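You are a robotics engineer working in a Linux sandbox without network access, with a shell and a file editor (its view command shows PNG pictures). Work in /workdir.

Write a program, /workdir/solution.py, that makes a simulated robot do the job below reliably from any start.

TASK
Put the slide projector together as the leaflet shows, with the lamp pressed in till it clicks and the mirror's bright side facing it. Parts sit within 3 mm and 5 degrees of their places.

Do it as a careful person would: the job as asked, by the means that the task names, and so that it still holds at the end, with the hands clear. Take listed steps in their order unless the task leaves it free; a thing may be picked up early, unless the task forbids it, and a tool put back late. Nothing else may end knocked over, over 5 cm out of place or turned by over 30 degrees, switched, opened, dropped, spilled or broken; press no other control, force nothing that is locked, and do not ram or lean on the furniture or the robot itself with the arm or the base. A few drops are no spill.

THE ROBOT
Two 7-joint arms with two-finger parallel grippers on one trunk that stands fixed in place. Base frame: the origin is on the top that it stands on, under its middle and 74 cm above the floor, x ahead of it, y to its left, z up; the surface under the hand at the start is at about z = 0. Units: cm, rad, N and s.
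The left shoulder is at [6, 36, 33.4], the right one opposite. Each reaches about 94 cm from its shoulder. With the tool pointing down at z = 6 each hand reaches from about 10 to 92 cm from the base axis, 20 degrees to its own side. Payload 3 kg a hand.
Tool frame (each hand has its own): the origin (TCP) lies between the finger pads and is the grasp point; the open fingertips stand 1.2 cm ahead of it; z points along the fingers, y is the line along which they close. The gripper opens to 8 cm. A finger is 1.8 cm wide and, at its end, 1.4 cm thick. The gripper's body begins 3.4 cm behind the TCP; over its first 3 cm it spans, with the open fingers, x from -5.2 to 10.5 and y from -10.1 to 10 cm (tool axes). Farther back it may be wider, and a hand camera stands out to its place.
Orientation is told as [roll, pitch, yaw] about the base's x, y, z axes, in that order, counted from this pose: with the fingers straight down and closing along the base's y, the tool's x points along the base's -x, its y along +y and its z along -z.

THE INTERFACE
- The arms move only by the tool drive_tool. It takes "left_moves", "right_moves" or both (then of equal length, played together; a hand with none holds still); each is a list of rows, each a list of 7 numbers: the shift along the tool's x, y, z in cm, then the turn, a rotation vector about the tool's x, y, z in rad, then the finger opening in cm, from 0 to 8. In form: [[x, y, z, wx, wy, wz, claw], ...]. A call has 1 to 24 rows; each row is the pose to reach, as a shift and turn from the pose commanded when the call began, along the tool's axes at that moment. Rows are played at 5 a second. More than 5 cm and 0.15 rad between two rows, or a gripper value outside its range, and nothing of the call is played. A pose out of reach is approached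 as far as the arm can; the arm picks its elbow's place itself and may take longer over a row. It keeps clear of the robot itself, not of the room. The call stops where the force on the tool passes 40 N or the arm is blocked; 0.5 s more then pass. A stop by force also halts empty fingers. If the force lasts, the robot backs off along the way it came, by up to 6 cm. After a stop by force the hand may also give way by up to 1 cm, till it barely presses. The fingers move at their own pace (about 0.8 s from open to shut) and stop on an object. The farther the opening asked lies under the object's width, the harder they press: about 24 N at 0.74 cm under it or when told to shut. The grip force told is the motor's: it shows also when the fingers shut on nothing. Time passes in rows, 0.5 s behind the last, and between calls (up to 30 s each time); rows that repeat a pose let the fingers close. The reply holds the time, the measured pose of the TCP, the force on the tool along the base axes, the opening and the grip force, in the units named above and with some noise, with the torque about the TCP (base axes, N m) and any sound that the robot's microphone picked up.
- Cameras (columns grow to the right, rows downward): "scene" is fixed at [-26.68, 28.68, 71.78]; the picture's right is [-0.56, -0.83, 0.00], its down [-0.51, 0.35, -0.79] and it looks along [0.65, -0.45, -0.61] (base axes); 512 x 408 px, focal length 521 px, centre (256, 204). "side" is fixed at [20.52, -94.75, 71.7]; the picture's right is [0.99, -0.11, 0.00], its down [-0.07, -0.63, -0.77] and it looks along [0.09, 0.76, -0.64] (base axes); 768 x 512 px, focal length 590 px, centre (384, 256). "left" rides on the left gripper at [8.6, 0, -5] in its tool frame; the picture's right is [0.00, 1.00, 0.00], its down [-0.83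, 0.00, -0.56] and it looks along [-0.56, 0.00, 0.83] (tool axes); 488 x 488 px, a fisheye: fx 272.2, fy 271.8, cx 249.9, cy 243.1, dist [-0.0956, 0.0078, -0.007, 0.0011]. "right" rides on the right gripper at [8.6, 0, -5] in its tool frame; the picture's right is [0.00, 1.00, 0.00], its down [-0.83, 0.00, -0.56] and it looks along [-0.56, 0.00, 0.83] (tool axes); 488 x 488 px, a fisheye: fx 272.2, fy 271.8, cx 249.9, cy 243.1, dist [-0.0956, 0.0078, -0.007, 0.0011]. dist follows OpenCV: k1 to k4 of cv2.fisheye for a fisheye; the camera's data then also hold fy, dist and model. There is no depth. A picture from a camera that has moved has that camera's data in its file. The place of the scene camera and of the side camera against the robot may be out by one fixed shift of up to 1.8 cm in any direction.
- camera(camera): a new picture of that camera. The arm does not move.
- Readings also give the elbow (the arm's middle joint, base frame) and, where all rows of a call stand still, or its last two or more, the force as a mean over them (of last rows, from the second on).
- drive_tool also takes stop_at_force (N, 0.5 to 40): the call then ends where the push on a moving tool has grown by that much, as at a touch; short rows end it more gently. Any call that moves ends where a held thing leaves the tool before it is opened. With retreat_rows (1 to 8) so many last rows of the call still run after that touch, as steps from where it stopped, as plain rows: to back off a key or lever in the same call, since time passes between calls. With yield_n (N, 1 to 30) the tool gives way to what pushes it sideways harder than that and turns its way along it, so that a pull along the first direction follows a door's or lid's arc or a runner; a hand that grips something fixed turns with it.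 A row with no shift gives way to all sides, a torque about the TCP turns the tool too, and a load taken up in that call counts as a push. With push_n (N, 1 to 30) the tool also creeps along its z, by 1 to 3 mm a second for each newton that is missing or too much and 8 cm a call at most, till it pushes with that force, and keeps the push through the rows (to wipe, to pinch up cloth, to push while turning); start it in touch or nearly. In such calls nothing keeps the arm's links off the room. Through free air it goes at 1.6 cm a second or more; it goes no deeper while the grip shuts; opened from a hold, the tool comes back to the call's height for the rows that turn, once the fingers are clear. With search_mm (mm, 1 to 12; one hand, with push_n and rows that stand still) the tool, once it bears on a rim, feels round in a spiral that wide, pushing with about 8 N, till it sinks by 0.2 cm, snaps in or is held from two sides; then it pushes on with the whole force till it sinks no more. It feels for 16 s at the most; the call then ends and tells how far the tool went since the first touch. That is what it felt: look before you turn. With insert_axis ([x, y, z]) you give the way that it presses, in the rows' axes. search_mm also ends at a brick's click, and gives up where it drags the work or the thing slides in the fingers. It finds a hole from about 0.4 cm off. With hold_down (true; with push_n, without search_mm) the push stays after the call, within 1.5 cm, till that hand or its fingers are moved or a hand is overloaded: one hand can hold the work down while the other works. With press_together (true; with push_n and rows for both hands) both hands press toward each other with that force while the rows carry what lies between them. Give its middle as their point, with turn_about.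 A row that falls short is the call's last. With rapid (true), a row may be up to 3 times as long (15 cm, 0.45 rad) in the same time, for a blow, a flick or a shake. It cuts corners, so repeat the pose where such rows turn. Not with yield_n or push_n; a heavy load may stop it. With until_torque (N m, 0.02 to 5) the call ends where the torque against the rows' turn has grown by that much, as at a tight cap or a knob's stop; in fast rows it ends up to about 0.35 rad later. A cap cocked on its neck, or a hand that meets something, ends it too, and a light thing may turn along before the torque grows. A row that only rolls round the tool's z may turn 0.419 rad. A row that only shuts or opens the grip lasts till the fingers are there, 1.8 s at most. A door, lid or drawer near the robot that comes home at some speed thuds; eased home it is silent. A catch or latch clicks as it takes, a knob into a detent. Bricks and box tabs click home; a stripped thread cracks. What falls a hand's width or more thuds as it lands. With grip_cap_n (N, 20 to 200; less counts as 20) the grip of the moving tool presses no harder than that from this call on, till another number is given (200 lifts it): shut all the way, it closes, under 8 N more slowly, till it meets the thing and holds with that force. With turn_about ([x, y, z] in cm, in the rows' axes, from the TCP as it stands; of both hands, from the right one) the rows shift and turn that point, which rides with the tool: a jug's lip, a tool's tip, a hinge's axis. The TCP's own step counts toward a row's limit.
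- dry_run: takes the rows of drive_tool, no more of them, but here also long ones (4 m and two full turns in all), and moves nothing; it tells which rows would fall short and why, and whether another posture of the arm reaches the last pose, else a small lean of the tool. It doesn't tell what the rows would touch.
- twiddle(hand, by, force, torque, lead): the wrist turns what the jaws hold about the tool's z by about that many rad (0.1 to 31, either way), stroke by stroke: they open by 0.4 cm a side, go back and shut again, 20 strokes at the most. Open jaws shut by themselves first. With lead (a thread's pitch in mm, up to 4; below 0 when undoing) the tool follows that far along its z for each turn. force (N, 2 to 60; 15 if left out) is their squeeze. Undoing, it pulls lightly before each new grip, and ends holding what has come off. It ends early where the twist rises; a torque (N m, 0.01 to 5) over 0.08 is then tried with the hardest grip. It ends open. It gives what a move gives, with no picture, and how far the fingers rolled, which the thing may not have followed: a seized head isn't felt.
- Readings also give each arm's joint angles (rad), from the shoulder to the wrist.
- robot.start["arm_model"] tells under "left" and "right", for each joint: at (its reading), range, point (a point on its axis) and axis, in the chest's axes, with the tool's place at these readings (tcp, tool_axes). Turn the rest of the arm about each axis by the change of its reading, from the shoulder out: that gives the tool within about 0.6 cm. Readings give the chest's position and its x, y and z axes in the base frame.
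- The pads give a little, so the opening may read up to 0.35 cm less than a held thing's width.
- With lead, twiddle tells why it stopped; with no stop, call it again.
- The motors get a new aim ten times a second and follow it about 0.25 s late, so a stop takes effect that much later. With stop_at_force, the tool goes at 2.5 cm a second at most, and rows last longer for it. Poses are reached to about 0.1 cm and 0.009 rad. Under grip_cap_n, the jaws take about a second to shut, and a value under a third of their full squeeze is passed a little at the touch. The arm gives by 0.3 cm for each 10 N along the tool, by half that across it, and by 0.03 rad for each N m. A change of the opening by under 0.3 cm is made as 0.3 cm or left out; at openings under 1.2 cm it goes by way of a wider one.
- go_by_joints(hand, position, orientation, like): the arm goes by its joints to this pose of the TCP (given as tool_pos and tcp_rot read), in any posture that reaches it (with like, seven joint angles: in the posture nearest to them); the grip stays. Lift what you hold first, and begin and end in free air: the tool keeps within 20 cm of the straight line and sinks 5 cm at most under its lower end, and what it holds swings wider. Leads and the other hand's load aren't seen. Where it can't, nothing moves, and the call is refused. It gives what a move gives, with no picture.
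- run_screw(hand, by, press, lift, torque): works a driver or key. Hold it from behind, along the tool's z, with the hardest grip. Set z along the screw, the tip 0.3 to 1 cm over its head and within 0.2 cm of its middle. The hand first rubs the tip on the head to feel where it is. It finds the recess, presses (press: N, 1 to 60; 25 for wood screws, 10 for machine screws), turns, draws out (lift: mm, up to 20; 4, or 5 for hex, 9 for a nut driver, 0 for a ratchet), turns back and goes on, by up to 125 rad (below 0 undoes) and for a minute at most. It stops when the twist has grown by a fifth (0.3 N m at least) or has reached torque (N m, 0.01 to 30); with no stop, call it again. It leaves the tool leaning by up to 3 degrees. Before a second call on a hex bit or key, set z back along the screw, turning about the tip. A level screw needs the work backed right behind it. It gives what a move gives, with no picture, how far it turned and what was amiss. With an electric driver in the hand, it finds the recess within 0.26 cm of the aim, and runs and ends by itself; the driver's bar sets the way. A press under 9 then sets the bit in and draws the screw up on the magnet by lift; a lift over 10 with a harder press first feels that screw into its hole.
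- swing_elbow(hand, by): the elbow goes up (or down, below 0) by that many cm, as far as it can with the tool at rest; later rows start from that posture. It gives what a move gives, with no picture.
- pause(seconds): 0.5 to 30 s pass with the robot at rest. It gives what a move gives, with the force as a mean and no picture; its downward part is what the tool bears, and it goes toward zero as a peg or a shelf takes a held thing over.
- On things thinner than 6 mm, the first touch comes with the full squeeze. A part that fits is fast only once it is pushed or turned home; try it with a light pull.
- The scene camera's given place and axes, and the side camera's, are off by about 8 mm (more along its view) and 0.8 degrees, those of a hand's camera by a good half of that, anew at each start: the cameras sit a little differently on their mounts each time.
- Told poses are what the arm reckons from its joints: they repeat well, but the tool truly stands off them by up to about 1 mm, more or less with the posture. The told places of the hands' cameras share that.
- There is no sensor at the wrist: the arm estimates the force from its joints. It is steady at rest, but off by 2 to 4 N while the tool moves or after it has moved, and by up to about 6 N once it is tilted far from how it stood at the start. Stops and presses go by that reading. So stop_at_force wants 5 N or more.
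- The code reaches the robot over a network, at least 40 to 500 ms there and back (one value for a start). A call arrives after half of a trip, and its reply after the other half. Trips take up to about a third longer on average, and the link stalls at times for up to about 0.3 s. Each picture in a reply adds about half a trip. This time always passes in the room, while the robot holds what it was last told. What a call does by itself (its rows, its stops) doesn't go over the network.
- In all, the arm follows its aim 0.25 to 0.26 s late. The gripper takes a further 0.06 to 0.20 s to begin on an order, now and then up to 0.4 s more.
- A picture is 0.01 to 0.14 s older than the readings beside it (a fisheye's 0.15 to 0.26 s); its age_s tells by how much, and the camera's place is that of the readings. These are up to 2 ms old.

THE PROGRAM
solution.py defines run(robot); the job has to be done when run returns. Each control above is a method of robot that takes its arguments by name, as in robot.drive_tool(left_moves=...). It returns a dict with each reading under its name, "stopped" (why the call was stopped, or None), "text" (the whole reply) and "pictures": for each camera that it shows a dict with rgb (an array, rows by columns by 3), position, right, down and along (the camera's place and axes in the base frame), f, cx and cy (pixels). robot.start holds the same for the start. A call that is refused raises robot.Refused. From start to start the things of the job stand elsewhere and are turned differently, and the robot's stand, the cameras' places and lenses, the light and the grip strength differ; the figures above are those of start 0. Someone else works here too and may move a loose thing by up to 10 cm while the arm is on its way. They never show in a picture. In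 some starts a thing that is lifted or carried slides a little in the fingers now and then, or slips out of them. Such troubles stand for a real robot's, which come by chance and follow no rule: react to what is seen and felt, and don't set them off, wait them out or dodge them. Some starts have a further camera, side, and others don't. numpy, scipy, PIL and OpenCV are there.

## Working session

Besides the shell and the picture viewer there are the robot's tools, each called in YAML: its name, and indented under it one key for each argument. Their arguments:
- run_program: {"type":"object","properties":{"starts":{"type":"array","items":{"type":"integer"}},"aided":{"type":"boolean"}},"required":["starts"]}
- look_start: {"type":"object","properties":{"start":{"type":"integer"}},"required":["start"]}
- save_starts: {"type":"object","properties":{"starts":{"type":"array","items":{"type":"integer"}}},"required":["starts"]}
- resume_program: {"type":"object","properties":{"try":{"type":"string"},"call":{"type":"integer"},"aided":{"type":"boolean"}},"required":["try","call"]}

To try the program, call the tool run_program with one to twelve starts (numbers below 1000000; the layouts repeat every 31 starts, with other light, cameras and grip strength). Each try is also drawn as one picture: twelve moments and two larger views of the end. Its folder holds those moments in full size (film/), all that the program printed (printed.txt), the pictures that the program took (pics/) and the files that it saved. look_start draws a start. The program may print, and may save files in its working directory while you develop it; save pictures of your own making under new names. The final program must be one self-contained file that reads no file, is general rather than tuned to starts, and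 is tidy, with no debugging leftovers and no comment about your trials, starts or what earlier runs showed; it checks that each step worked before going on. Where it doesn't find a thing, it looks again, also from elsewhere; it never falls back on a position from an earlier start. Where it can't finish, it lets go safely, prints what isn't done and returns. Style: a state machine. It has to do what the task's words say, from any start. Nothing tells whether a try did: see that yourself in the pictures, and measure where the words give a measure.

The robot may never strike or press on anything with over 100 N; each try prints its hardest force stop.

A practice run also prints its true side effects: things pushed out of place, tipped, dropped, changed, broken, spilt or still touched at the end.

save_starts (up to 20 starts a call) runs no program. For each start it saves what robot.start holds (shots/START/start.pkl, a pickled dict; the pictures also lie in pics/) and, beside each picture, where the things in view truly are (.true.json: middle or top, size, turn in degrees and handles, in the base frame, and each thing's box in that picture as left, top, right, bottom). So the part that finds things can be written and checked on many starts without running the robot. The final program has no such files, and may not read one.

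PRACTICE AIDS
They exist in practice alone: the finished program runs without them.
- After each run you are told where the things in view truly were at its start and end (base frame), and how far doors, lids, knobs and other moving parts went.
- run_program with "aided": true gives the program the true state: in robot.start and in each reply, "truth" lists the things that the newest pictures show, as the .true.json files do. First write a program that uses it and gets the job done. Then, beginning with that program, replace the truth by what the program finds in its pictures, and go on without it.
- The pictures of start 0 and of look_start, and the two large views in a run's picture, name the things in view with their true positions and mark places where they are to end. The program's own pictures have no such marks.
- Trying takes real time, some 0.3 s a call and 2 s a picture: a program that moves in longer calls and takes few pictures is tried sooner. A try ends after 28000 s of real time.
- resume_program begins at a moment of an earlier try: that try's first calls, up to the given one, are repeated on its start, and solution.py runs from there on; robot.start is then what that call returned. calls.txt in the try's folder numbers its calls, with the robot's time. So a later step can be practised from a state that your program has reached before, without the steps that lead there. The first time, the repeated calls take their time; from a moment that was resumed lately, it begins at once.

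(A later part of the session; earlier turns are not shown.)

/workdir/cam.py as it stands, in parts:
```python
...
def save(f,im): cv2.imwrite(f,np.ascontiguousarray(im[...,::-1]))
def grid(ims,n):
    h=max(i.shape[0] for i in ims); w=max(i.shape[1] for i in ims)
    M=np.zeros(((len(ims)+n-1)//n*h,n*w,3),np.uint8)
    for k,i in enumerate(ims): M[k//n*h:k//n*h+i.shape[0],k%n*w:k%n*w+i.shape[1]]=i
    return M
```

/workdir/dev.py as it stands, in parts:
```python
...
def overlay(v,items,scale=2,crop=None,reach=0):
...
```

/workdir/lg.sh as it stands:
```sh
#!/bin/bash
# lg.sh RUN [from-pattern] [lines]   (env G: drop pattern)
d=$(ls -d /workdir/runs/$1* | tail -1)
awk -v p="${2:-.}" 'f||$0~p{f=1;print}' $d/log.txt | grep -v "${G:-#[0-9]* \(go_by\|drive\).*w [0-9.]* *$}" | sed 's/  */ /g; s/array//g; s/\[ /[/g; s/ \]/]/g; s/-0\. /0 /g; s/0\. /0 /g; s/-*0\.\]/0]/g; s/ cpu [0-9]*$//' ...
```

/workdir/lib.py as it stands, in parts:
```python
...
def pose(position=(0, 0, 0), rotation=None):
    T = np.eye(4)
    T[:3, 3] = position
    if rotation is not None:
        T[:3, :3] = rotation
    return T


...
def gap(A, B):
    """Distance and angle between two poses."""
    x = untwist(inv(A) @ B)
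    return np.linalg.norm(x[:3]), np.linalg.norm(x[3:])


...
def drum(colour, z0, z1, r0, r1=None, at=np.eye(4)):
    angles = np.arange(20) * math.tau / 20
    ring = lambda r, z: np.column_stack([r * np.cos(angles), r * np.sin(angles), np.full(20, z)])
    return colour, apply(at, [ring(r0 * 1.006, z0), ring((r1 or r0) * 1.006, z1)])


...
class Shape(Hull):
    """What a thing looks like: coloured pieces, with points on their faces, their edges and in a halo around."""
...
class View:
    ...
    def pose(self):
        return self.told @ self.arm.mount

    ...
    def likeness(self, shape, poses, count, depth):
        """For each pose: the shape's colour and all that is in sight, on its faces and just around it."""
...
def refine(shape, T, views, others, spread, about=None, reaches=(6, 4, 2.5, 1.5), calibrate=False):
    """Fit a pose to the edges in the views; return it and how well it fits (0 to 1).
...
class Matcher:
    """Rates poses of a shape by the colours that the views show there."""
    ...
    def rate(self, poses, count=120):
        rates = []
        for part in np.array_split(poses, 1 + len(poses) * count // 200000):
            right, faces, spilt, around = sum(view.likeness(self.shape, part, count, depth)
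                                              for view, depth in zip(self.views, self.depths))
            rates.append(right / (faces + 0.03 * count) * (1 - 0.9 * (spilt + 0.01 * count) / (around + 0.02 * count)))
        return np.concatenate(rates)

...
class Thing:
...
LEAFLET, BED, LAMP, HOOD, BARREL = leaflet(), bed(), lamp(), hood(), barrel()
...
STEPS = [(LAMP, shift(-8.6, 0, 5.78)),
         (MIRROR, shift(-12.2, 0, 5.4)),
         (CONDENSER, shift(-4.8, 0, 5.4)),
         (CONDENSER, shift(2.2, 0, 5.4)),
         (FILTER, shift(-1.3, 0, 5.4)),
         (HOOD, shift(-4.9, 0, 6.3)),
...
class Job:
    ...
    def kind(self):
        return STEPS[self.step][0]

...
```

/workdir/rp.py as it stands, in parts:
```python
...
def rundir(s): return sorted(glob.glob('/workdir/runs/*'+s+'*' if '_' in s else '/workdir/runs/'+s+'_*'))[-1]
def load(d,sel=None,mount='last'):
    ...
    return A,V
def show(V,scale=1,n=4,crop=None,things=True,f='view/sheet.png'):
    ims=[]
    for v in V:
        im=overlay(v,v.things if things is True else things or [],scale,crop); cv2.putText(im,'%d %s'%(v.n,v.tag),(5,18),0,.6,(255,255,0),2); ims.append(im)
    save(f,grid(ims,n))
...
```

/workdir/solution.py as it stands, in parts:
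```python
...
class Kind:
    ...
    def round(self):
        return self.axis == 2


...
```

run_program:
  starts: [7,0,10]
  aided: true

```text
start 7: the program ran to its end; ended at 992 s after 583 calls; force stops 0; side effects: none; picture: runs/015_start7/film.png
truly, at the start (base frame, cm): lamp mirror middle [42.7, 16.5, 4.3], turned -90.0 degrees; condenser lens middle [42.7, 8.5, 4.3], turned -90.0 degrees; heat filter middle [33.7, 16.5, 4.3], turned -90.0 degrees; condenser lens middle [33.7, 8.5, 4.3], turned -90.0 degrees; slide carrier middle [24.7, 8.5, 4.3], turned -90.0 degrees; lens barrel middle [44.2, -25.7, 2.1], turned 90.0 degrees; lamp hood middle [44.9, -54.0, 5.8], turned -15.0 degrees; projector lamp middle [48.3, 25.2, 1.3], turned 100.0 degrees; projector leaflet middle [60.1, -14.8, 13.3], turned -91.0 degrees; projector bed middle [33.7, -15.0, 2.9], turned -90.0 degrees; projector hood board middle [31.5, -47.0, 1.7], turned -97.0 degrees; projector glass board middle [33.7, 12.5, 1.1], turned -90.0 degrees
truly, at the end (base frame, cm): lamp mirror middle [33.7, -2.8, 5.9], turned -90.0 degrees; condenser lens middle [33.7, -10.2, 5.9], turned -90.0 degrees; heat filter middle [33.7, -13.7, 5.9], turned -90.0 degrees; condenser lens middle [33.7, -17.2, 5.9], turned -90.0 degrees; slide carrier middle [33.7, -21.2, 5.9], turned -90.0 degrees; lens barrel middle [14.5, -16.9, 2.2], turned 49.0 degrees; lamp hood middle [33.7, -10.1, 7.5], turned -90.0 degrees; projector lamp middle [33.7, -6.4, 5.8], turned -55.0 degrees
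lamp: fitted
mirror: fitted
condenser: fitted
condenser: fitted
heat filter: fitted
hood: fitted
slide carrier: fitted
lens barrel: it hung badly and was laid down
lens barrel: it hung badly and was laid down
lens barrel: it hung badly and was laid down
lens barrel: it hung badly and was laid down
lens barrel: it hung badly and was laid down
lens barrel: it hung badly and was laid down
lens barrel: it hung badly and was laid down
lens barrel: it hung badly and was laid down
lens barrel: it hung badly and was laid down
lens barrel: it hung badly and was laid down
lens barrel: it hung badly and was laid down
lens barrel: it hung badly and was laid down
lens barrel: it hung badly and was laid down
lens barrel: it hung badly and was laid down
lens barrel: it hung badly and was laid down
lens barrel: it hung badly and was laid down
Not done: lens barrel

start 0: the program ran to its end; ended at 260 s after 134 calls; force stops 0; side effects: none; picture: runs/015_start0/film.png
truly, at the start (base frame, cm): lamp mirror middle [34.5, 12.5, 4.3], turned -85.0 degrees; condenser lens middle [35.2, 4.6, 4.3], turned -85.0 degrees; heat filter middle [25.6, 11.7, 4.3], turned -85.0 degrees; condenser lens middle [26.3, 3.7, 4.3], turned -85.0 degrees; slide carrier middle [17.3, 2.9, 4.3], turned -85.0 degrees; lens barrel middle [34.7, -40.3, 2.9], turned 0.0 degrees; lamp hood middle [39.7, -53.9, 5.8], turned -161.0 degrees; projector lamp middle [43.3, 9.4, 1.3], turned -129.0 degrees; projector leaflet middle [55.5, -21.5, 13.3], turned -91.0 degrees; projector hood board middle [28.6, -47.5, 1.7], turned -91.0 degrees; projector glass board middle [25.9, 7.7, 1.1], turned -85.0 degrees; projector bed middle [28.7, -20.0, 2.9], turned -90.0 degrees
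truly, at the end (base frame, cm): lamp mirror middle [34.3, 12.5, 4.3], turned -85.0 degrees; condenser lens middle [35.0, 4.5, 4.3], turned -85.0 degrees; heat filter middle [25.4, 11.7, 4.3], turned -85.0 degrees; condenser lens middle [26.1, 3.7, 4.3], turned -85.0 degrees; slide carrier middle [17.1, 2.9, 4.3], turned -85.0 degrees; lens barrel middle [34.7, -40.3, 2.9], turned 0.0 degrees; lamp hood middle [39.7, -53.9, 5.8], turned -161.0 degrees; projector lamp middle [41.9, 28.5, 1.3], turned -90.0 degrees; projector glass board middle [25.6, 7.7, 1.1], turned -85.0 degrees
truly, parts that move: record player platter turns from 0 (shut) to 360 (open) degrees: -0 at the start, -0 to -0 on the way, -0 at the end
lamp: the lift was stopped
lamp: the jaws missed it
lamp: it is no longer where it was
lamp: the right arm finds no clear way
lamp: the right arm finds no clear way
lamp: the right arm finds no clear way
lamp: the right arm finds no clear way
lamp: the right arm finds no clear way
lamp: the right arm finds no clear way
lamp: the right arm finds no clear way
lamp: the right arm finds no clear way
lamp: the right arm finds no clear way
lamp: the right arm finds no clear way
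lamp: the right arm finds no clear way
lamp: the right arm finds no clear way
lamp: the right arm finds no clear way
Not done: lamp, mirror, condenser, condenser, heat filter, hood, slide carrier, lens barrel

start 10: the program ran to its end; ended at 663 s after 438 calls; force stops 0; side effects: none; picture: runs/015_start10/film.png
truly, at the start (base frame, cm): lamp mirror middle [42.7, 6.5, 4.3], turned -90.0 degrees; condenser lens middle [42.7, -1.5, 4.3], turned -90.0 degrees; heat filter middle [33.7, 6.5, 4.3], turned -90.0 degrees; condenser lens middle [33.7, -1.5, 4.3], turned -90.0 degrees; slide carrier middle [24.7, -1.5, 4.3], turned -90.0 degrees; lens barrel middle [45.2, -35.9, 2.1], turned 96.0 degrees; lamp hood middle [36.7, -63.2, 5.8], turned 50.0 degrees; projector lamp middle [17.5, -13.3, 1.3], turned 59.0 degrees; projector leaflet middle [60.2, -25.0, 13.3], turned -90.0 degrees; projector hood board middle [33.1, -56.8, 1.7], turned -85.0 degrees; projector glass board middle [33.7, 2.5, 1.1], turned -90.0 degrees; projector bed middle [33.7, -25.0, 2.9], turned -90.0 degrees
truly, at the end (base frame, cm): lamp mirror middle [33.8, -12.8, 5.9], turned -90.0 degrees; condenser lens middle [33.7, -20.2, 5.9], turned -90.0 degrees; heat filter middle [33.7, -23.7, 5.9], turned -90.0 degrees; condenser lens middle [33.7, -27.2, 5.9], turned -90.0 degrees; slide carrier middle [33.7, -31.2, 5.9], turned -90.0 degrees; lens barrel middle [33.6, -36.9, 5.4], turned -90.0 degrees; lamp hood middle [33.6, -20.0, 7.5], turned -90.0 degrees; projector lamp middle [33.7, -16.4, 5.8], turned -41.0 degrees
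lamp: fitted
mirror: it lies otherwise than planned for
mirror: fitted
condenser: fitted
condenser: fitted
heat filter: fitted
hood: fitted
slide carrier: fitted
lens barrel: it hung badly and was laid down
lens barrel: it does not go in
lens barrel: it does not go in
lens barrel: fitted
The projector is assembled.
```

```bash
cd /workdir && ./lg.sh 015_start7 "calibrate" 175 | grep -v "^approach\|^grasp\|^carry\|^release\|^advance\|^check_\|^choose\|^inspect\|^lower\|^ view" | cut -c1-150
```

```text
calibrate lamp
 bed [33.71 -15.06 0.02] -1.5716 [([-0.14, 0.09, -0.77, 0 , 0 , 0]), ([0.19, 0.13, -0.56, 0.01, 0 , 0])]
take_stock lamp
 search hood 0.61 (([44.93, -54.13, 4.7]), ([0.97, -0.25, 0])) 2s
 search mirror 0.50 (([42.69, 16.41, 3.89]), ([-0.01, -1. , 0])) 1s
 search heat filter 0.60 (([33.67, 16.47, 3.75]), ([-0.01, 1. , -0.01])) 1s
 search slide carrier 0.65 (([24.86, 8.52, 3.9]), ([-0.01, 1. , 0.02])) 1s
 search condenser 0.50 (([42.91, 8.64, 3.72]), ([0.02, 1. , 0.05])) 2s
 search condenser 0.46 (([33.83, 8.62, 3.81]), ([-0.01, 1. , 0.05])) 2s
 search glass board 0.58 (([33.68, 12.48, 0.01]), ([1., 0., 0])) 1s
 search hood board 0.69 (([31.49, -47.07, -0.01]), ([0.99, -0.13, 0])) 2s
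 search lens barrel 0.59 (([44.22, -25.8 , 2.17]), ([-0.01, 1. , 0.05])) 2s
 search lamp 0.59 (([48.29, 25.2 , 1.33]), ([0.99, 0.16, 0.03])) 1s
 move lamp left final w 2.5 [-0.43 0 1.2] [0.71 0 -0.71] take [49.46 25.39 1.8] [-0.67 -0.11 -0.73] 4.3 put [34.09 -6.69 7.01] [-0.61 0.36 -0.71] 3.5
 bright -0.08
 follow mirror True 0.54 0.53 [42.72 16.49 3.8] tilt 0.00 moved 0.12 0.01
 follow heat filter True 0.63 0.62 [33.69 16.48 3.8] tilt 0.00 moved 0.05 0.01
 follow condenser True 0.59 0.57 [42.73 8.46 3.79] tilt 0.00 moved 0.26 0.05
 follow lamp True 0.64 0.65 [48.33 25.22 1.3] tilt 0.00 moved 0.05 0.04
 held True 0.63 [0.12 0.04 -0.05 0 -0.04 0]
 held True 0.58 [-0.1 -0.06 -0.02 0.02 -0.01 -0.01]
 bedfit 0.40 [-0.13 -0.04 0 0 0 0]
 #63 drive l t104 [34.04 -6.62 7.74] F [-2. 1. 0] w 2.51 TOUCH 
 held True 0.49 [0 0 0.01 0 -0.03 0]
 above 1.57
 #68 drive l t109 [34.02 -6.86 7.96] F [-2. 0 3.] w 2.51 TOUCH 
 held True 0.51 [0.01 0 0.03 -0.01 0.09 0]
 above 1.75
 #73 drive l t114 [34.09 -6.62 7.1] F [2. -1. 0] w 2.51 TOUCH 
 above 0.08
 sits lamp True 0.47 0.47 [-0.03 0.12 0.2 0 0 0] 
press lamp
 #89 drive l t136 [33.75 -6.58 10.35] F [-3. 2. 20] w 0.0 HEARD snap
 move mirror right final w 5.6 [0 0 2.] [0 0 -1.] take [42.72 16.49 5.8] [0 0 -1.] 7.4 put [33.72 -2.87 7.44] [0 0 -1.] 6.6
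 bright 1.00
 follow mirror True 0.69 0.68 [42.75 16.43 3.8] tilt 0.00 moved 0.07 0.00
 follow heat filter True 0.64 0.64 [33.73 16.45 3.8] tilt 0.00 moved 0.05 0.01
 follow condenser True 0.57 0.57 [42.74 8.45 3.81] tilt 0.00 moved 0.03 0.02
 follow condenser True 0.62 0.62 [33.68 8.41 3.8] tilt 0.00 moved 0.26 0.06
 bright 1.00
 held True 0.70 [-0.06 -0.08 -0.08 0 -0.02 0.01]
 bright 1.00
 held True 0.68 [-0.02 0 0 0 0 0]
 bedfit 0.48 [0 0.02 0 0 0 -0.01]
 #115 drive r t178 [33.63 -2.88 7.4] F [1. 1. 2.] w 5.59 TOUCH 
 above 0.05
 bright 0.99
 sits mirror True 0.64 0.65 [0 0 0 0 0.01 0] 
 move condenser left final w 5.6 [0 0 2.] [0 0 -1.] take [42.74 8.44 5.81] [0 0 -1.] 7.4 put [33.71 -10.27 7.43] [0 0 -1.] 6.6
 follow heat filter True 0.69 0.69 [33.65 16.48 3.81] tilt 0.00 moved 0.09 0.01
 follow condenser True 0.59 0.59 [42.69 8.46 3.8] tilt 0.00 moved 0.06 0.01
 follow condenser True 0.43 0.42 [33.64 8.44 3.8] tilt 0.00 moved 0.05 0.02
 held True 0.60 [0.08 0.03 -0.08 0 -0.02 0]
 held True 0.63 [-0.02 -0.01 0.03 0 0 0]
 bedfit 0.51 [-0.03 -0.06 0 0 0 0]
 #140 drive l t217 [33.72 -10.35 7.4] F [-1. 1. 0] w 5.59 TOUCH 
 above 0.02
 sits condenser True 0.57 0.57 [-0.06 0.01 -0.02 0 0 0] 
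 move condenser left final w 5.6 [0 0 2.] [0 0 -1.] take [33.64 8.44 5.8] [0 0 -1.] 7.4 put [33.7 -17.27 7.42] [0 0 -1.] 6.6
 follow heat filter True 0.68 0.64 [33.71 16.49 3.81] tilt 0.00 moved 0.05 0.00
 follow slide carrier True 0.69 0.68 [24.68 8.46 3.8] tilt 0.00 moved 0.21 0.03
 follow condenser True 0.60 0.60 [33.71 8.46 3.8] tilt 0.00 moved 0.07 0.01
 held True 0.61 [0.12 0 0.03 0 -0.02 0]
 held True 0.63 [0.01 0.04 -0.04 0 -0.01 0]
 bedfit 0.50 [-0.01 -0.06 0 0 0 0]
 #163 drive l t251 [33.7 -17.39 7.44] F [0 -2. 0] w 5.61 TOUCH 
 above 0.04
 sits condenser True 0.53 0.53 [-0.06 0 -0.02 0 0 0] 
 move heat filter right final w 5.6 [0 0 1.25] [0 0 -1.] take [33.71 16.5 5.06] [0 0 -1.] 7.4 put [33.71 -13.77 6.67] [0 0 -1.] 6.6
 follow heat filter True 0.67 0.67 [33.75 16.46 3.8] tilt 0.00 moved 0.06 0.00
 follow slide carrier True 0.67 0.68 [24.64 8.45 3.8] tilt 0.00 moved 0.04 0.02
 held True 0.78 [-0.07 -0.1 -0.05 0 -0.03 0.01]
 held True 0.78 [0.02 0.01 0.03 0 0.01 0]
 bedfit 0.58 [0.01 0.04 0 0 0 -0.01]
 #189 drive r t290 [33.63 -13.78 6.63] F [1. 0 1.] w 5.59 TOUCH 
 above -0.03
 sits heat filter True 0.60 0.60 [0 0.03 -0.01 0 0 0] 
 move hood right final w 7.0 [2. 0 2.95] [0 0 -1.] take [46.87 -54.67 7.64] [0 0.01 -1.] 8.0 put [33.71 -12.18 9.28] [0 0 -1.] 8
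 follow hood True 0.65 0.65 [44.91 -54.11 4.7] tilt 0.00 moved 0.03 0.01
 held True 0.48 [0.04 0.06 -0.07 -0.01 -0.01 0]
 held True 0.53 [0.01 -0.13 -0.03 0.02 0 0]
```

```bash
cd /workdir && G=zzz ./lg.sh 015_start7 "^press" 16;  ./lg.sh 015_start7 "choose lens" 30; echo; ./lg.sh 015_start10 "choose lens" 70| grep -v "^approach\|^grasp\|^carry\|^release\|^advance\|^check_\|^choose\|^inspect\|^lower"
```

```text
press lamp
 #78 go_by l t121 [34.5 -6.69 18.03] F [-1. -1. 0] w 3.5 
 #79 go_by l t123 [33.71 -6.43 20.86] F [1. -2. -1.] w 3.5 
 #80 drive l t125 [33.71 -6.44 20.86] F [1. -2. -1.] w 0.0 
 #81 drive l t127 [33.7 -6.48 12.35] F [-1. 0 0] w 0.0 
 #82 drive l t128 [33.73 -6.5 10.93] F [1. -1. 1.] w 0.0 
 #83 drive l t130 [33.73 -6.5 10.73] F [0 0 1.] w 0.0 
 #84 drive l t131 [33.71 -6.5 10.57] F [0 -1. 2.] w 0.0 
 #85 drive l t132 [33.7 -6.5 10.46] F [-1. -1. 3.] w 0.0 
 #86 drive l t133 [33.74 -6.55 10.45] F [-1. 0 7.] w 0.0 
 #87 drive l t134 [33.75 -6.61 10.45] F [-1. 0 11.] w 0.0 
 #88 drive l t135 [33.8 -6.6 10.43] F [-1. 0 15.] w 0.0 
 #89 drive l t136 [33.75 -6.58 10.35] F [-3. 2. 20] w 0.0 HEARD snap
 #90 drive l t138 [33.71 -6.43 12.37] F [1. -1. 0] w 0.0 
 #91 drive l t139 [33.68 -6.47 20.86] F [0 -2. 0] w 0.0 
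advance lamp
choose lens barrel
 move lens barrel left relay w 6.75 rough [-0.02 0.03 0] [0.98 0.19 -0.08] take [44.2 -25.8 2.19] [-0.19 -0.03 -0.98] 8.0 put [15.98 -15.04 2.15] [-0.19 0.07 -0.98] 7.75
approach lens barrel
 view 40
 follow lens barrel True 0.58 0.55 [44.15 -25.8 2.13] tilt 0.00 moved 0.09 0.05
grasp lens barrel
check_grip lens barrel
 view 41
 held True 0.33 0.36 [0 0.02 -0.08 -0.02 -0.4 0]
replan lens barrel
set_down lens barrel
 #263 drive l t417 [15.97 -15.1 2.11] F [-1. 0 0] w 6.92 TOUCH 
TROUBLE it hung badly and was laid down
recover lens barrel
choose lens barrel
seek lens barrel
 view 42
 search lens barrel 0.63 (([15.99, -15.12, 2.37]), ([-0.01, 1. , 0.08])) 2s
choose lens barrel
 move lens barrel left final w 4.3 [0 0 2.6] [1. 0 0] take [15.96 -12.53 2.58] [0 0.08 -1.] 6.1 put [33.69 -29.45 5.4] [0.26 0 -0.97] 5.3
approach lens barrel
 view 43
 follow lens barrel True 0.45 0.44 [15.95 -15.31 2.13] tilt 0.00 moved 0.31 0.08
grasp lens barrel
check_grip lens barrel
 view 44
 held False 0.21 0.23 [0 0 0 0 0 0]
set_down lens barrel
 #284 drive l t456 [15.97 -15.05 2.16] F [0 0 -1.] w 4.28 TOUCH 
TROUBLE it hung badly and was laid down

 move lens barrel right relay w 6.75 rough [-0.02 0.03 0] [0.98 0.19 -0.08] take [45.27 -35.93 2.14] [-0.18 -0.05 -0.98] 8.0 put [58. 17.02 2.15] [0.08 -0.19 -0.98] 7.75
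 view 44
 follow lens barrel True 0.66 0.65 [45.27 -35.95 2.13] tilt 0.00 moved 0.04 0.05
 view 45
 held True 0.32 0.35 [-0.03 0.07 -0.03 -0.01 -1.04 0.07]
replan lens barrel
set_down lens barrel
 #279 drive r t464 [34.01 23.09 2.12] F [0 -1. 2.] w 6.9 TOUCH 
TROUBLE it hung badly and was laid down
recover lens barrel
seek lens barrel
 view 46
 search lens barrel 0.65 (([34.24, 23.09, 2.14]), ([-0.99, -0.13, 0.04])) 1s
 move lens barrel right final w 4.3 [0 0 2.6] [0.71 0 -0.71] take [31.66 22.75 2.24] [0.67 0.09 -0.73] 6.1 put [33.75 -39.34 5.41] [0 0.71 -0.71] 5.3
 view 47
 follow lens barrel True 0.59 0.58 [34.24 23.11 2.13] tilt 0.00 moved 0.02 0.04
 view 48
 held True 0.52 [-0.02 0 -0.1 0 -0.02 0]
 view 49
 held True 0.46 [-0.06 0.12 -0.05 -0.01 -0.01 0.01]
 bedfit 0.53 [0 0.1 0 0 0 0]
 #306 drive r t509 [33.6 -39.25 6.06] F [0 2. -1.] w 4.31 TOUCH 
 view 50
 held True 0.44 [0.04 0.01 -0.04 0 0.01 -0.02]
 above 1.57
 #311 drive r t514 [33.65 -39.33 5.83] F [-2. 2. 3.] w 4.31 TOUCH 
 view 51
 held True 0.44 [-0.04 0.01 -0.02 0 0 0]
 above 1.26
 #316 drive r t519 [33.69 -38.89 6.56] F [1. 2. 2.] w 4.31 TOUCH 
 view 52
 held True 0.46 [0.02 0.01 0.08 -0.02 0.03 -0.02]
 above 2.02
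 #321 drive r t524 [33.63 -39.32 5.97] F [0 1. 1.] w 4.31 TOUCH 
 view 53
 held True 0.45 [0.03 -0.01 -0.01 -0.01 0.03 -0.01]
 above 1.46
 #326 drive r t528 [33.53 -39.11 6.7] F [-1. 0 1.] w 4.31 TOUCH 
 view 54
 held True 0.45 [0.02 0.02 -0.04 0 0.02 0]
 above 2.28
 #331 drive r t534 [33.56 -39.33 6.11] F [0 1. 3.] w 4.31 TOUCH 
 view 55
 held True 0.42 0.43 [0.13 0.01 -0.08 -0.01 -0.01 -0.01]
 above 1.72
 #336 drive r t539 [33.65 -39.12 6.5] F [-1. 1. 0] w 4.31 TOUCH 
 view 56
 held True 0.43 0.42 [-0.09 0.01 -0.02 -0.01 0.03 -0.02]
 above 2.10
 #341 drive r t545 [33.65 -39.37 6.11] F [-1. 0 3.] w 4.31 TOUCH 
```

```bash
cd /workdir && cat > sv.py <<'EOF'
# sv.py RUN "sel" [RUN "sel" ...] : crops round the held / nearest part with overlay
from rp import *
import os
ims=[]; R=int(os.environ.get('R',110)); SC=int(os.environ.get('S',2))
for run,sel in zip(sys.argv[1::2],sys.argv[2::2]):
    A,V=load(rundir(run),eval(sel))
    for v in V:
        parts=[t for t in v.things if t.kind.grasps]; k=STEPS[v.r['step']][0]
        th=min([t for t in parts if t.kind is k] or parts,key=lambda t:gap(t.pose,v.tool)[0])
        v.arm.tool=v.tool
        if os.environ.get('GAM'): v.rgb=255*(v.rgb/255)**.6
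        im=overlay(v,v.things if os.environ.get('ALL') else [th],SC,(th.pose[:3,3],R) if R else None); cv2.putText(im,'%s %d %s'%(run[-3:],v.n,v.tag),(5,18),0,.6,(255,255,0),2); ims.append(im)
save('view/sheet.png',grid(ims,max(1,1800//ims[0].shape[1])))
EOF
GAM=1 python3 sv.py 015_start7 "[41,44,47,50]" 015_start10 "[45,48,49,50]"
```

```text
(no output)
```

View /workdir/view/sheet.png

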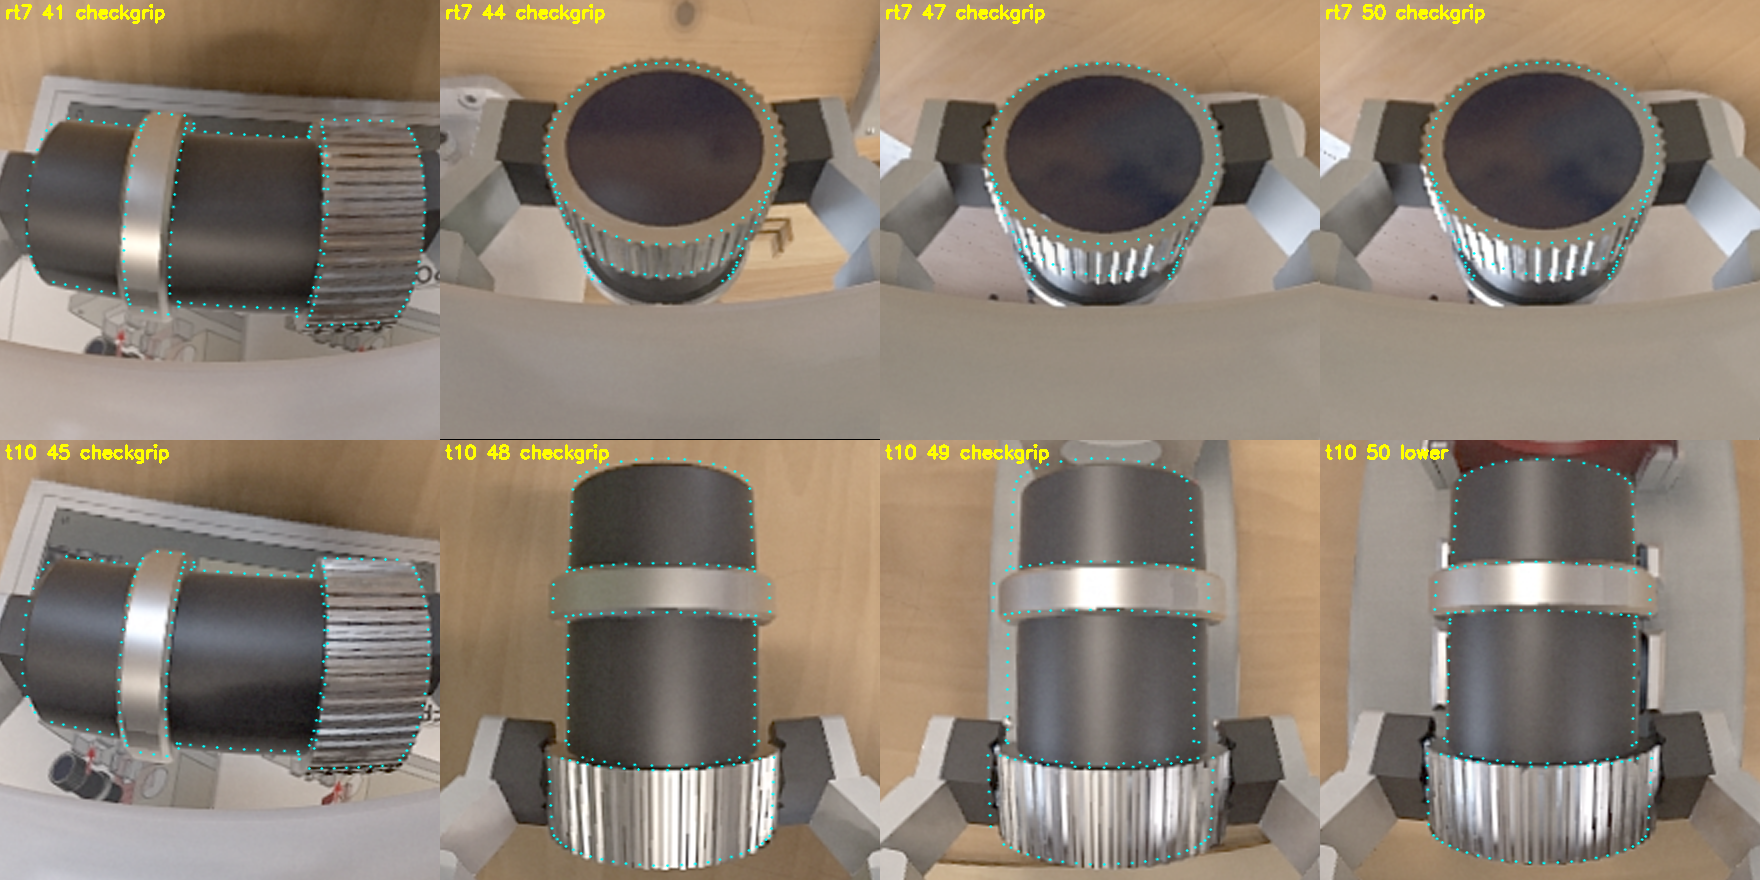

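```bash
cd /workdir && cat > t12.py <<'EOF'
from rp import *
VS=[]
for run,sel in (('015_start7',[40,41,42,44,45,47]),('015_start10',[44,45,46,47,48,49,50])):
    A,V=load(rundir(run),sel)
    for v in V:
        th=[t for t in v.things if t.kind is BARREL]
        if th: VS.append((v,th[0].pose,[t for t in v.things if t is not th[0]]))
def mk(p): return Shape(drum('black', p[0], p[4], p[1]), drum('grey', p[2], p[3], p[5]), drum('grey', p[4], 3.38, p[6]), drum('black', 3.38, 3.42, p[7]), step=0.25)
p=np.array([-3.35,1.76,-1.5,-0.74,1.7,2.05,2.15,1.8])
def score(p,upd=False):
    sh=mk(p); q=[]
    for i,(v,T,o) in enumerate(VS):
        T2,qq=refine(sh,T,[v],o,[.2,.2,.2,.04,.04,.04],reaches=(4,2,1.5) if upd else (1.5,)); q.append(qq)
        if upd: VS[i]=(v,T2,o)
    return np.mean(q)
print(score(p,True))
for st in (.05,.025):
    best=score(p)
    for i in (0,1,2,3,4,5,7):
        for s in(1,-1):
            while True:
                c=p.copy(); c[i]+=s*st; sc=score(c)
                if sc>best: best,p=sc,c
                else: break
    print(best,p,score(p,True),flush=True)
sh=mk(p); ims=[]
for v,T,o in VS:
    if 'check' in v.tag and len(ims)<8:
        m=Matcher(sh,[v],o); print(v.n,'%.2f'%m.rate(T[None],400)[0],v.likeness(sh,T[None],400,m.depths[0]).T,'%.2f'%refine(sh,T,[v],o,[.01]*6,reaches=(1.5,))[1],v.arm.wood)
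        k=dataclasses.replace(BARREL,shape=sh); a=overlay(v,[Thing(k,T)],2,(T[:3,3],110))
        v.rgb=255*np.dstack([v.chance[...,[0,1,2]].sum(2),v.chance[...,4],v.chance[...,5]]); ims+=[a,overlay(v,[],2,(T[:3,3],110))]
save('view/sheet.png',grid(ims,4))
EOF
OMP_NUM_THREADS=1 timeout 550 python3 t12.py; ./lg.sh 015_start10 "#341 " 200| grep "TOUCH\|bedfit\|TROUB\|sits" | cut -c1-70
```

```text
0.4302739409009697
0.4578759584934913 [-3.3   1.81 -1.5  -0.74  1.65  2.    2.15  1.75] 0.4613156744643609
0.47181003551877476 [-3.3    1.785 -1.5   -0.765  1.65   2.     2.15   1.775] 0.4732170003696754
41 0.34 [[51.104 76.951 38.338 84.   ]] 0.36 [0.107 0.416 4.383]
44 0.25 [[ 25.136  68.621  23.882 124.   ]] 0.40 [0.107 0.416 4.383]
47 0.24 [[ 29.833  66.067  52.837 125.   ]] 0.38 [0.107 0.416 4.383]
45 0.33 [[59.12  76.916 46.949 83.   ]] 0.41 [0.108 0.403 4.687]
 #341 drive r t545 [33.65 -39.37 6.11] F [-1. 0 3.] w 4.31 TOUCH 
 #346 drive r t550 [33.46 -38.97 6.6] F [2. 1. 2.] w 4.31 TOUCH 
 #351 drive r t556 [33.3 -39.37 6.43] F [0 1. 1.] w 4.31 TOUCH 
 #356 drive r t561 [33.7 -39.05 6.44] F [0 1. 0] w 4.31 TOUCH 
TROUBLE it does not go in
 bedfit 0.58 [0 0.09 0 0 0 -0.01]
 #365 drive r t575 [33.65 -39.19 6.32] F [0 1. 0] w 4.31 TOUCH 
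 #370 drive r t580 [33.56 -39.56 6.61] F [0 0 1.] w 4.31 TOUCH 
 #375 drive r t586 [33.63 -39.08 6.45] F [0 0 2.] w 4.31 TOUCH 
 #380 drive r t591 [33.58 -39.32 6.29] F [0 0 0] w 4.31 TOUCH 
 #385 drive r t597 [33.58 -39.21 6.47] F [0 0 1.] w 4.31 TOUCH 
 #390 drive r t602 [33.54 -39.36 5.73] F [2. 1. 0] w 4.31 TOUCH 
 #395 drive r t608 [33.47 -38.89 6.62] F [2. 0 0] w 4.31 TOUCH 
 #400 drive r t613 [33.75 -39.38 5.96] F [1. 2. 2.] w 4.31 TOUCH 
 #405 drive r t619 [33.46 -39.13 6.49] F [3. 0 0] w 4.31 TOUCH 
 #410 drive r t624 [33.38 -39.38 6.22] F [2. 3. 0] w 4.33 TOUCH 
 #415 drive r t630 [33.67 -39.19 6.41] F [-1. 0 1.] w 4.33 TOUCH 
TROUBLE it does not go in
 bedfit 0.62 [-0.01 0.06 0 0 0 -0.02]
 #424 drive r t644 [33.63 -39.17 6.41] F [0 0 1.] w 4.31 TOUCH 
 #429 drive r t650 [33.56 -39.37 5.28] F [0 1. 2.] w 4.33 TOUCH 
 sits lens barrel True 0.52 0.53 [-0.01 -0.02 0.07 0 0 0] 
 sits hood True 0.66 0.67 [-0.11 0.03 0.02 0 0 0] 
 sits slide carrier True 0.71 0.70 [-0.06 0.05 0 0 -0.01 0] 
 sits lens barrel True 0.48 0.49 [-0.01 -0.02 0.04 0 0 0] 
```

View /workdir/view/sheet.png

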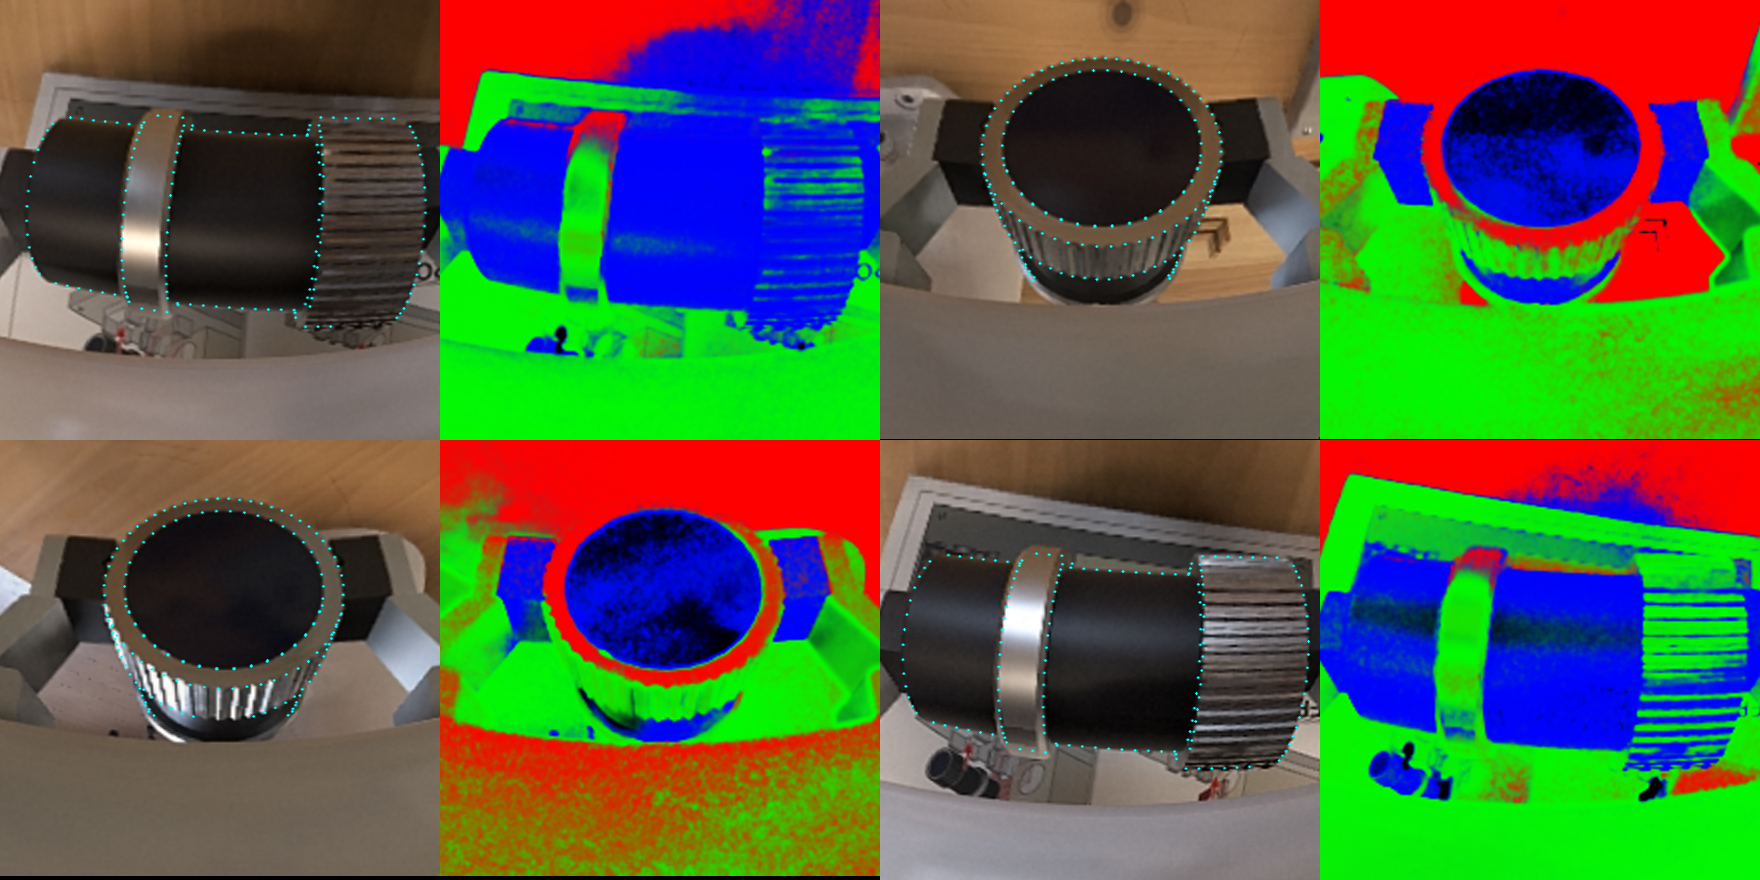

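```bash
cd /workdir && cat > xs.py <<'EOF'
import numpy as np
from scipy.spatial.transform import Rotation as R
SIDE='right'
def run(robot):
    st={'r':robot.start}
    def Rm(): return R.from_euler('xyz',st['r'][SIDE+'_tcp_rot']).as_matrix()@np.diag([-1,1,-1])
    def go(d,n,**k):
        v=Rm().T@np.array(d,float); rows=[list(v*(i+1)/n)+[0,0,0,0] for i in range(n)]
        if 'search_mm' in k or 'push_n' in k: k['insert_axis']=list(Rm().T@[0,0,-1.])
        t=st['r']['t']; r=st['r']=robot.drive_tool(**{SIDE+'_moves':rows},**k)
        print(np.round(d,2),{a:b for a,b in k.items() if a!='insert_axis'},r[SIDE+'_tool_pos'],np.round(r[SIDE+'_wrist_force']),'%.0fs'%(r['t']-t),(r['stopped'] or '')[:150],[l[:200] for l in r['text'].split('\n') if 'search' in l or 'felt' in l or 'touch' in l][:2])
    p0=np.array(robot.start[SIDE+'_tool_pos']); print(p0)
    for off in((0,0),(0.1,0.15),(-0.2,-0.2)):
        for mode in('search','hard','yield'):
            p=np.array(st['r'][SIDE+'_tool_pos']); go([0,0,8.5-p[2]],8); p=np.array(st['r'][SIDE+'_tool_pos']); go([p0[0]+off[0]-p[0],p0[1]+off[1]-p[1],0],2)
            if mode=='search':
                go([0,0,-3.7],12,stop_at_force=6); go([0,0,0],2,push_n=14,search_mm=4)
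            elif mode=='hard': go([0,0,-3.7],16,stop_at_force=18)
            else: go([0,0,-3.5],16,yield_n=4)
EOF
cp xs.py solution.py; sed -n 303,307p runs/015_start10/calls.txt; grep "#30[4-6]" runs/015_start10/log.txt
```

```text
303 509.0 s drive_tool
304 509.8 s drive_tool
305 510.0 s camera
306 511.6 s drive_tool
307 512.4 s drive_tool
   #305 drive r t504 [ 33.59 -39.16  15.19] F [ 0.  0. -0.] w 4.33  
   #306 drive r t509 [ 33.6  -39.25   6.06] F [-0.  2. -1.] w 4.31 TOUCH 
```

resume_program:
  try: "015_start10"
  call: 305

```text
start 10: the program ran to its end; ended at 592 s after 30 calls; force stops 1, the hardest at 40 N; side effects: pj bed is still touched; pj barrel is still touched; picture: runs/016_start10/film.png
truly, at the start (base frame, cm): lamp mirror middle [42.7, 6.5, 4.3], turned -90.0 degrees; condenser lens middle [42.7, -1.5, 4.3], turned -90.0 degrees; heat filter middle [33.7, 6.5, 4.3], turned -90.0 degrees; condenser lens middle [33.7, -1.5, 4.3], turned -90.0 degrees; slide carrier middle [24.7, -1.5, 4.3], turned -90.0 degrees; lens barrel middle [45.2, -35.9, 2.1], turned 96.0 degrees; lamp hood middle [36.7, -63.2, 5.8], turned 50.0 degrees; projector lamp middle [17.5, -13.3, 1.3], turned 59.0 degrees; projector leaflet middle [60.2, -25.0, 13.3], turned -90.0 degrees; projector hood board middle [33.1, -56.8, 1.7], turned -85.0 degrees; projector glass board middle [33.7, 2.5, 1.1], turned -90.0 degrees; projector bed middle [33.7, -25.0, 2.9], turned -90.0 degrees
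truly, at the end (base frame, cm): lamp mirror middle [33.7, -12.8, 5.9], turned -90.0 degrees; condenser lens middle [33.7, -20.2, 5.9], turned -90.0 degrees; heat filter middle [33.7, -23.7, 5.9], turned -90.0 degrees; condenser lens middle [33.6, -27.2, 5.9], turned -90.0 degrees; slide carrier middle [33.7, -31.2, 5.9], turned -90.0 degrees; lens barrel middle [33.5, -37.0, 5.9], turned -90.0 degrees; lamp hood middle [33.6, -20.0, 7.5], turned -90.0 degrees; projector lamp middle [33.7, -16.4, 5.8], turned -40.0 degrees; projector bed middle [33.7, -25.0, 2.9], turned -90.0 degrees; projector hood board middle [33.1, -56.8, 1.7], turned -85.0 degrees; projector leaflet middle [60.2, -25.0, 13.3], turned -90.0 degrees; projector glass board middle [33.7, 2.5, 1.1], turned -90.0 degrees
, -39.25, 7.8] [-1.  0. -2.] 2s  []
[0.08 0.15 0.  ] {} [33.76, -39.07, 7.83] [-1.  0. -0.] 1s  []
[ 0.   0.  -3.7] {'stop_at_force': 6} [33.72, -39.12, 6.36] [-2.  0.  4.] 2s stopped in row 6 (right hand): the force on the tool changed by as much as was asked; the commanded pose now lies on the row's line, as far along as t []
[0 0 0] {'push_n': 14, 'search_mm': 4} [33.69, -39.4, 5.58] [-1.  2.  1.] 10s stopped in row 2 (right hand): it sank and bears again, or is held from two sides; the commanded pose is now the measured one ['the right tool went since the first touch: [-0.02, -0.28, -0.77]']
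[0.   0.   2.92] {} [33.64, -39.36, 8.54] [-1.  2. -2.] 2s  []
[0.09 0.26 0.  ] {} [33.82, -39.16, 8.47] [-2.  1. -1.] 1s  []
[ 0.   0.  -3.7] {'stop_at_force': 18} [33.77, -39.17, 6.06] [0. 2. 3.] 3s stopped in row 14 (right hand): the force on the tool changed by as much as was asked; the commanded pose now lies on the row's line, as far along as  []
[0.   0.   2.44] {} [33.74, -39.08, 8.43] [-2.  2. -0.] 2s  []
[-0.01 -0.02  0.  ] {} [33.81, -39.16, 8.5] [-2.  1. -1.] 1s  []
[ 0.   0.  -3.5] {'yield_n': 4} [33.77, -39.44, 5.63] [-2.  2.  3.] 4s stopped in row 16 (right hand): the force on the tool passed its limit at 40 N (the readings are from after the stop); the commanded pose is now the m []
[0.   0.   2.87] {} [33.72, -39.43, 8.53] [-1.  1. -0.] 2s  []
[-0.29 -0.02  0.  ] {} [33.46, -39.42, 8.47] [-0.  1. -0.] 1s  []
[ 0.   0.  -3.7] {'stop_at_force': 6} [33.44, -39.43, 6.16] [-0.  1. -1.] 2s stopped in row 10 (right hand): the force on the tool changed by as much as was asked; the commanded pose now lies on the row's line, as far along as  []
[0 0 0] {'push_n': 14, 'search_mm': 4} [33.6, -39.42, 5.21] [-1.  1.  4.] 3s stopped in row 2 (right hand): it sank and bears again, or is held from two sides; the commanded pose is now the measured one ['the right tool went since the first touch: [0.01, 0.01, -0.52]']
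[0.   0.   3.29] {} [33.59, -39.39, 8.43] [-3.  1. -2.] 2s  []
[-0.16 -0.06  0.  ] {} [33.45, -39.51, 8.44] [-1.  1. -0.] 1s  []
[ 0.   0.  -3.7] {'stop_at_force': 18} [33.58, -39.42, 5.19] [1. 3. 3.] 4s stopped in row 16 (right hand): the force on the tool changed by as much as was asked; the commanded pose now lies on the row's line, as far along as  []
[0.   0.   3.31] {} [33.39, -39.45, 8.47] [-2.  2. -1.] 2s  []
[0.04 0.   0.  ] {} [33.39, -39.45, 8.46] [-2.  2. -0.] 1s  []
[ 0.   0.  -3.5] {'yield_n': 4} [33.51, -39.42, 5.24] [-1.  3. 10.] 4s  []
```

```bash
cd /workdir && G="go_by.*w [0-9.]* *$" ./lg.sh 015_start0 "choose lamp" 75 | grep -v "follow [mhsc]\|bright\|^recover\|^choose"| cut -c1-170; grep " bed " runs/015_start10/log.txt | cut -c1-60; GAM=1 R=0 S=1 ALL=1 python3 sv.py 015_start0 "[10,11,12,13,14,15]"
```

```text
 move lamp right relay w 3.0 rough [-0.94 -0.14 -0.63] [0.92 0.21 0.32] take [43.81 9.03 2.22] [-0.35 0.12 -0.93] 4.8 put [41.37 27.9 2.24] [0.32 0.21 -0.92] 4.0
approach lamp
 #44 drive r t86 [43.78 9.06 15.34] F [0 -2. 1.] w 4.81 
 #45 drive r t86 [43.78 9.06 15.34] F [0 -2. 1.] w 4.81 
 view 10
 follow lamp True 0.59 0.59 [43.39 9.38 1.3] tilt 0.00 moved 0.09 0.02
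grasp lamp
 #48 drive r t88 [43.92 8.97 15.36] F [0 -2. 0] w 4.81 
 #49 drive r t93 [43.88 8.97 4.22] F [1. -2. 0] w 4.81 
 #50 drive r t96 [43.91 8.94 2.21] F [0 -1. 1.] w 4.81 
 #51 drive r t97 [43.94 8.95 2.24] F [2. -2. 1.] w 2.5 
 #52 drive r t98 [43.86 8.93 4.21] F [0 -2. 0] w 2.47 
 #53 drive r t100 [43.9 8.91 15.3] F [1. -2. 1.] w 2.47 
check_grip lamp
 #54 drive r t100 [43.9 8.94 15.29] F [1. -2. 1.] w 2.47 
 view 11
 held True 0.57 [0.28 0 -0.09 0.03 0.07 -0.19]
replan lamp
 move lamp right relay w 2.47 rough [-0.78 -0.12 -0.88] [0.95 0.18 0.25] put [41.12 27.91 2.08] [0.25 0.18 -0.95] 3.47
carry lamp
check_grip lamp
 #60 drive r t115 [41.11 27.89 15.08] F [0 0 0] w 2.47 
 view 12
 held True 0.54 [0.15 -0.01 0.07 -0.05 0 -0.02]
lower lamp
 #62 drive r t116 [40.96 27.83 15.08] F [1. 0 0] w 2.47 
 #63 drive r t121 [40.97 27.88 5.59] F [0 -2. 0] w 2.47 
 #64 drive r t124 [40.96 27.93 2.22] F [1. -1. 2.] w 2.47 TOUCH 
 above 0.11
release lamp
 #65 drive r t126 [40.94 27.88 2.2] F [1. -1. 0] w 3.46 
 #66 drive r t128 [40.9 27.89 15.1] F [1. -1. 0] w 3.46 
 move lamp left final w 2.5 [-0.45 0 1.8] [0.82 0 -0.57] take [43.8 28.03 1.75] [-0.57 0 -0.82] 4.3 put [29.08 -11.6 7.58] [-0.71 0.41 -0.57] 3.5
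approach lamp
 #72 drive l t140 [43.86 28.04 14.79] F [-1. 2. 1.] w 4.29 
 #73 drive l t141 [43.86 28.04 14.77] F [0 1. 1.] w 4.29 
 view 13
 follow lamp True 0.61 0.60 [41.76 28.75 1.3] tilt 0.00 moved 0.76 0.00
grasp lamp
 #76 drive l t142 [43.57 28.72 14.76] F [0 1. 1.] w 4.29 
 #77 drive l t147 [43.52 28.75 3.76] F [-1. 3. 1.] w 4.29 
 #78 drive l t149 [43.55 28.78 1.75] F [-1. 1. 0] w 4.29 
 #79 drive l t151 [43.55 28.78 1.75] F [-1. 1. 1.] w 2.52 
 #80 drive l t152 [43.56 28.76 3.71] F [0 0 1.] w 2.52 
 #81 drive l t154 [43.53 28.75 14.79] F [0 1. 2.] w 0.0 STOP the held thing left the tool; the commanded pose is now the measured one 
TROUBLE the lift was stopped
 #82 drive l t155 [43.53 28.76 14.79] F [0 1. 2.] w 0.0 
seek lamp
 #84 drive l t157 [48.11 25.68 19.73] F [0 2. 0] w 0.0 
 view 14
 search lamp 0.64 (([43.18, 33.19, 1.27]), ([0.5 , 0.86, 0.01])) 2s
 move lamp right relay w 2.75 rough [-0.36 0 -0.32] [1. 0 0.05] take [43.01 32.91 1.63] [0.04 0.06 -1.] 4.5 put [51.78 -65.74 1.66] [0.04 -0.04 -1.] 3.75
approach lamp
 #93 drive r t182 [43.06 32.93 14.71] F [0 -1. 0] w 4.58 
 #94 drive r t183 [43.06 32.93 14.71] F [0 -1. 0] w 4.58 
 view 15
 follow lamp True 0.65 0.64 [43.28 33.16 1.3] tilt 0.00 moved 0.11 0.02
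grasp lamp
 #97 drive r t184 [43.17 32.88 14.76] F [0 -2. 0] w 4.58 
 #98 drive r t189 [43.14 32.88 3.72] F [0 -1. 0] w 4.58 
 #99 drive r t192 [43.11 32.87 1.66] F [-1. -1. 0] w 4.58 
 #100 drive r t193 [43.1 32.87 1.64] F [-1. -1. 0] w 0.0 
 #101 drive r t195 [43.1 32.87 1.64] F [-1. -1. 0] w 4.58 
      search bed 0.46 (array([ 33.31, -25.21,   0.01]), arra
   bed [ 33.73 -24.95   0.01] -1.5700 [array([-0.08,  0.22, 
```

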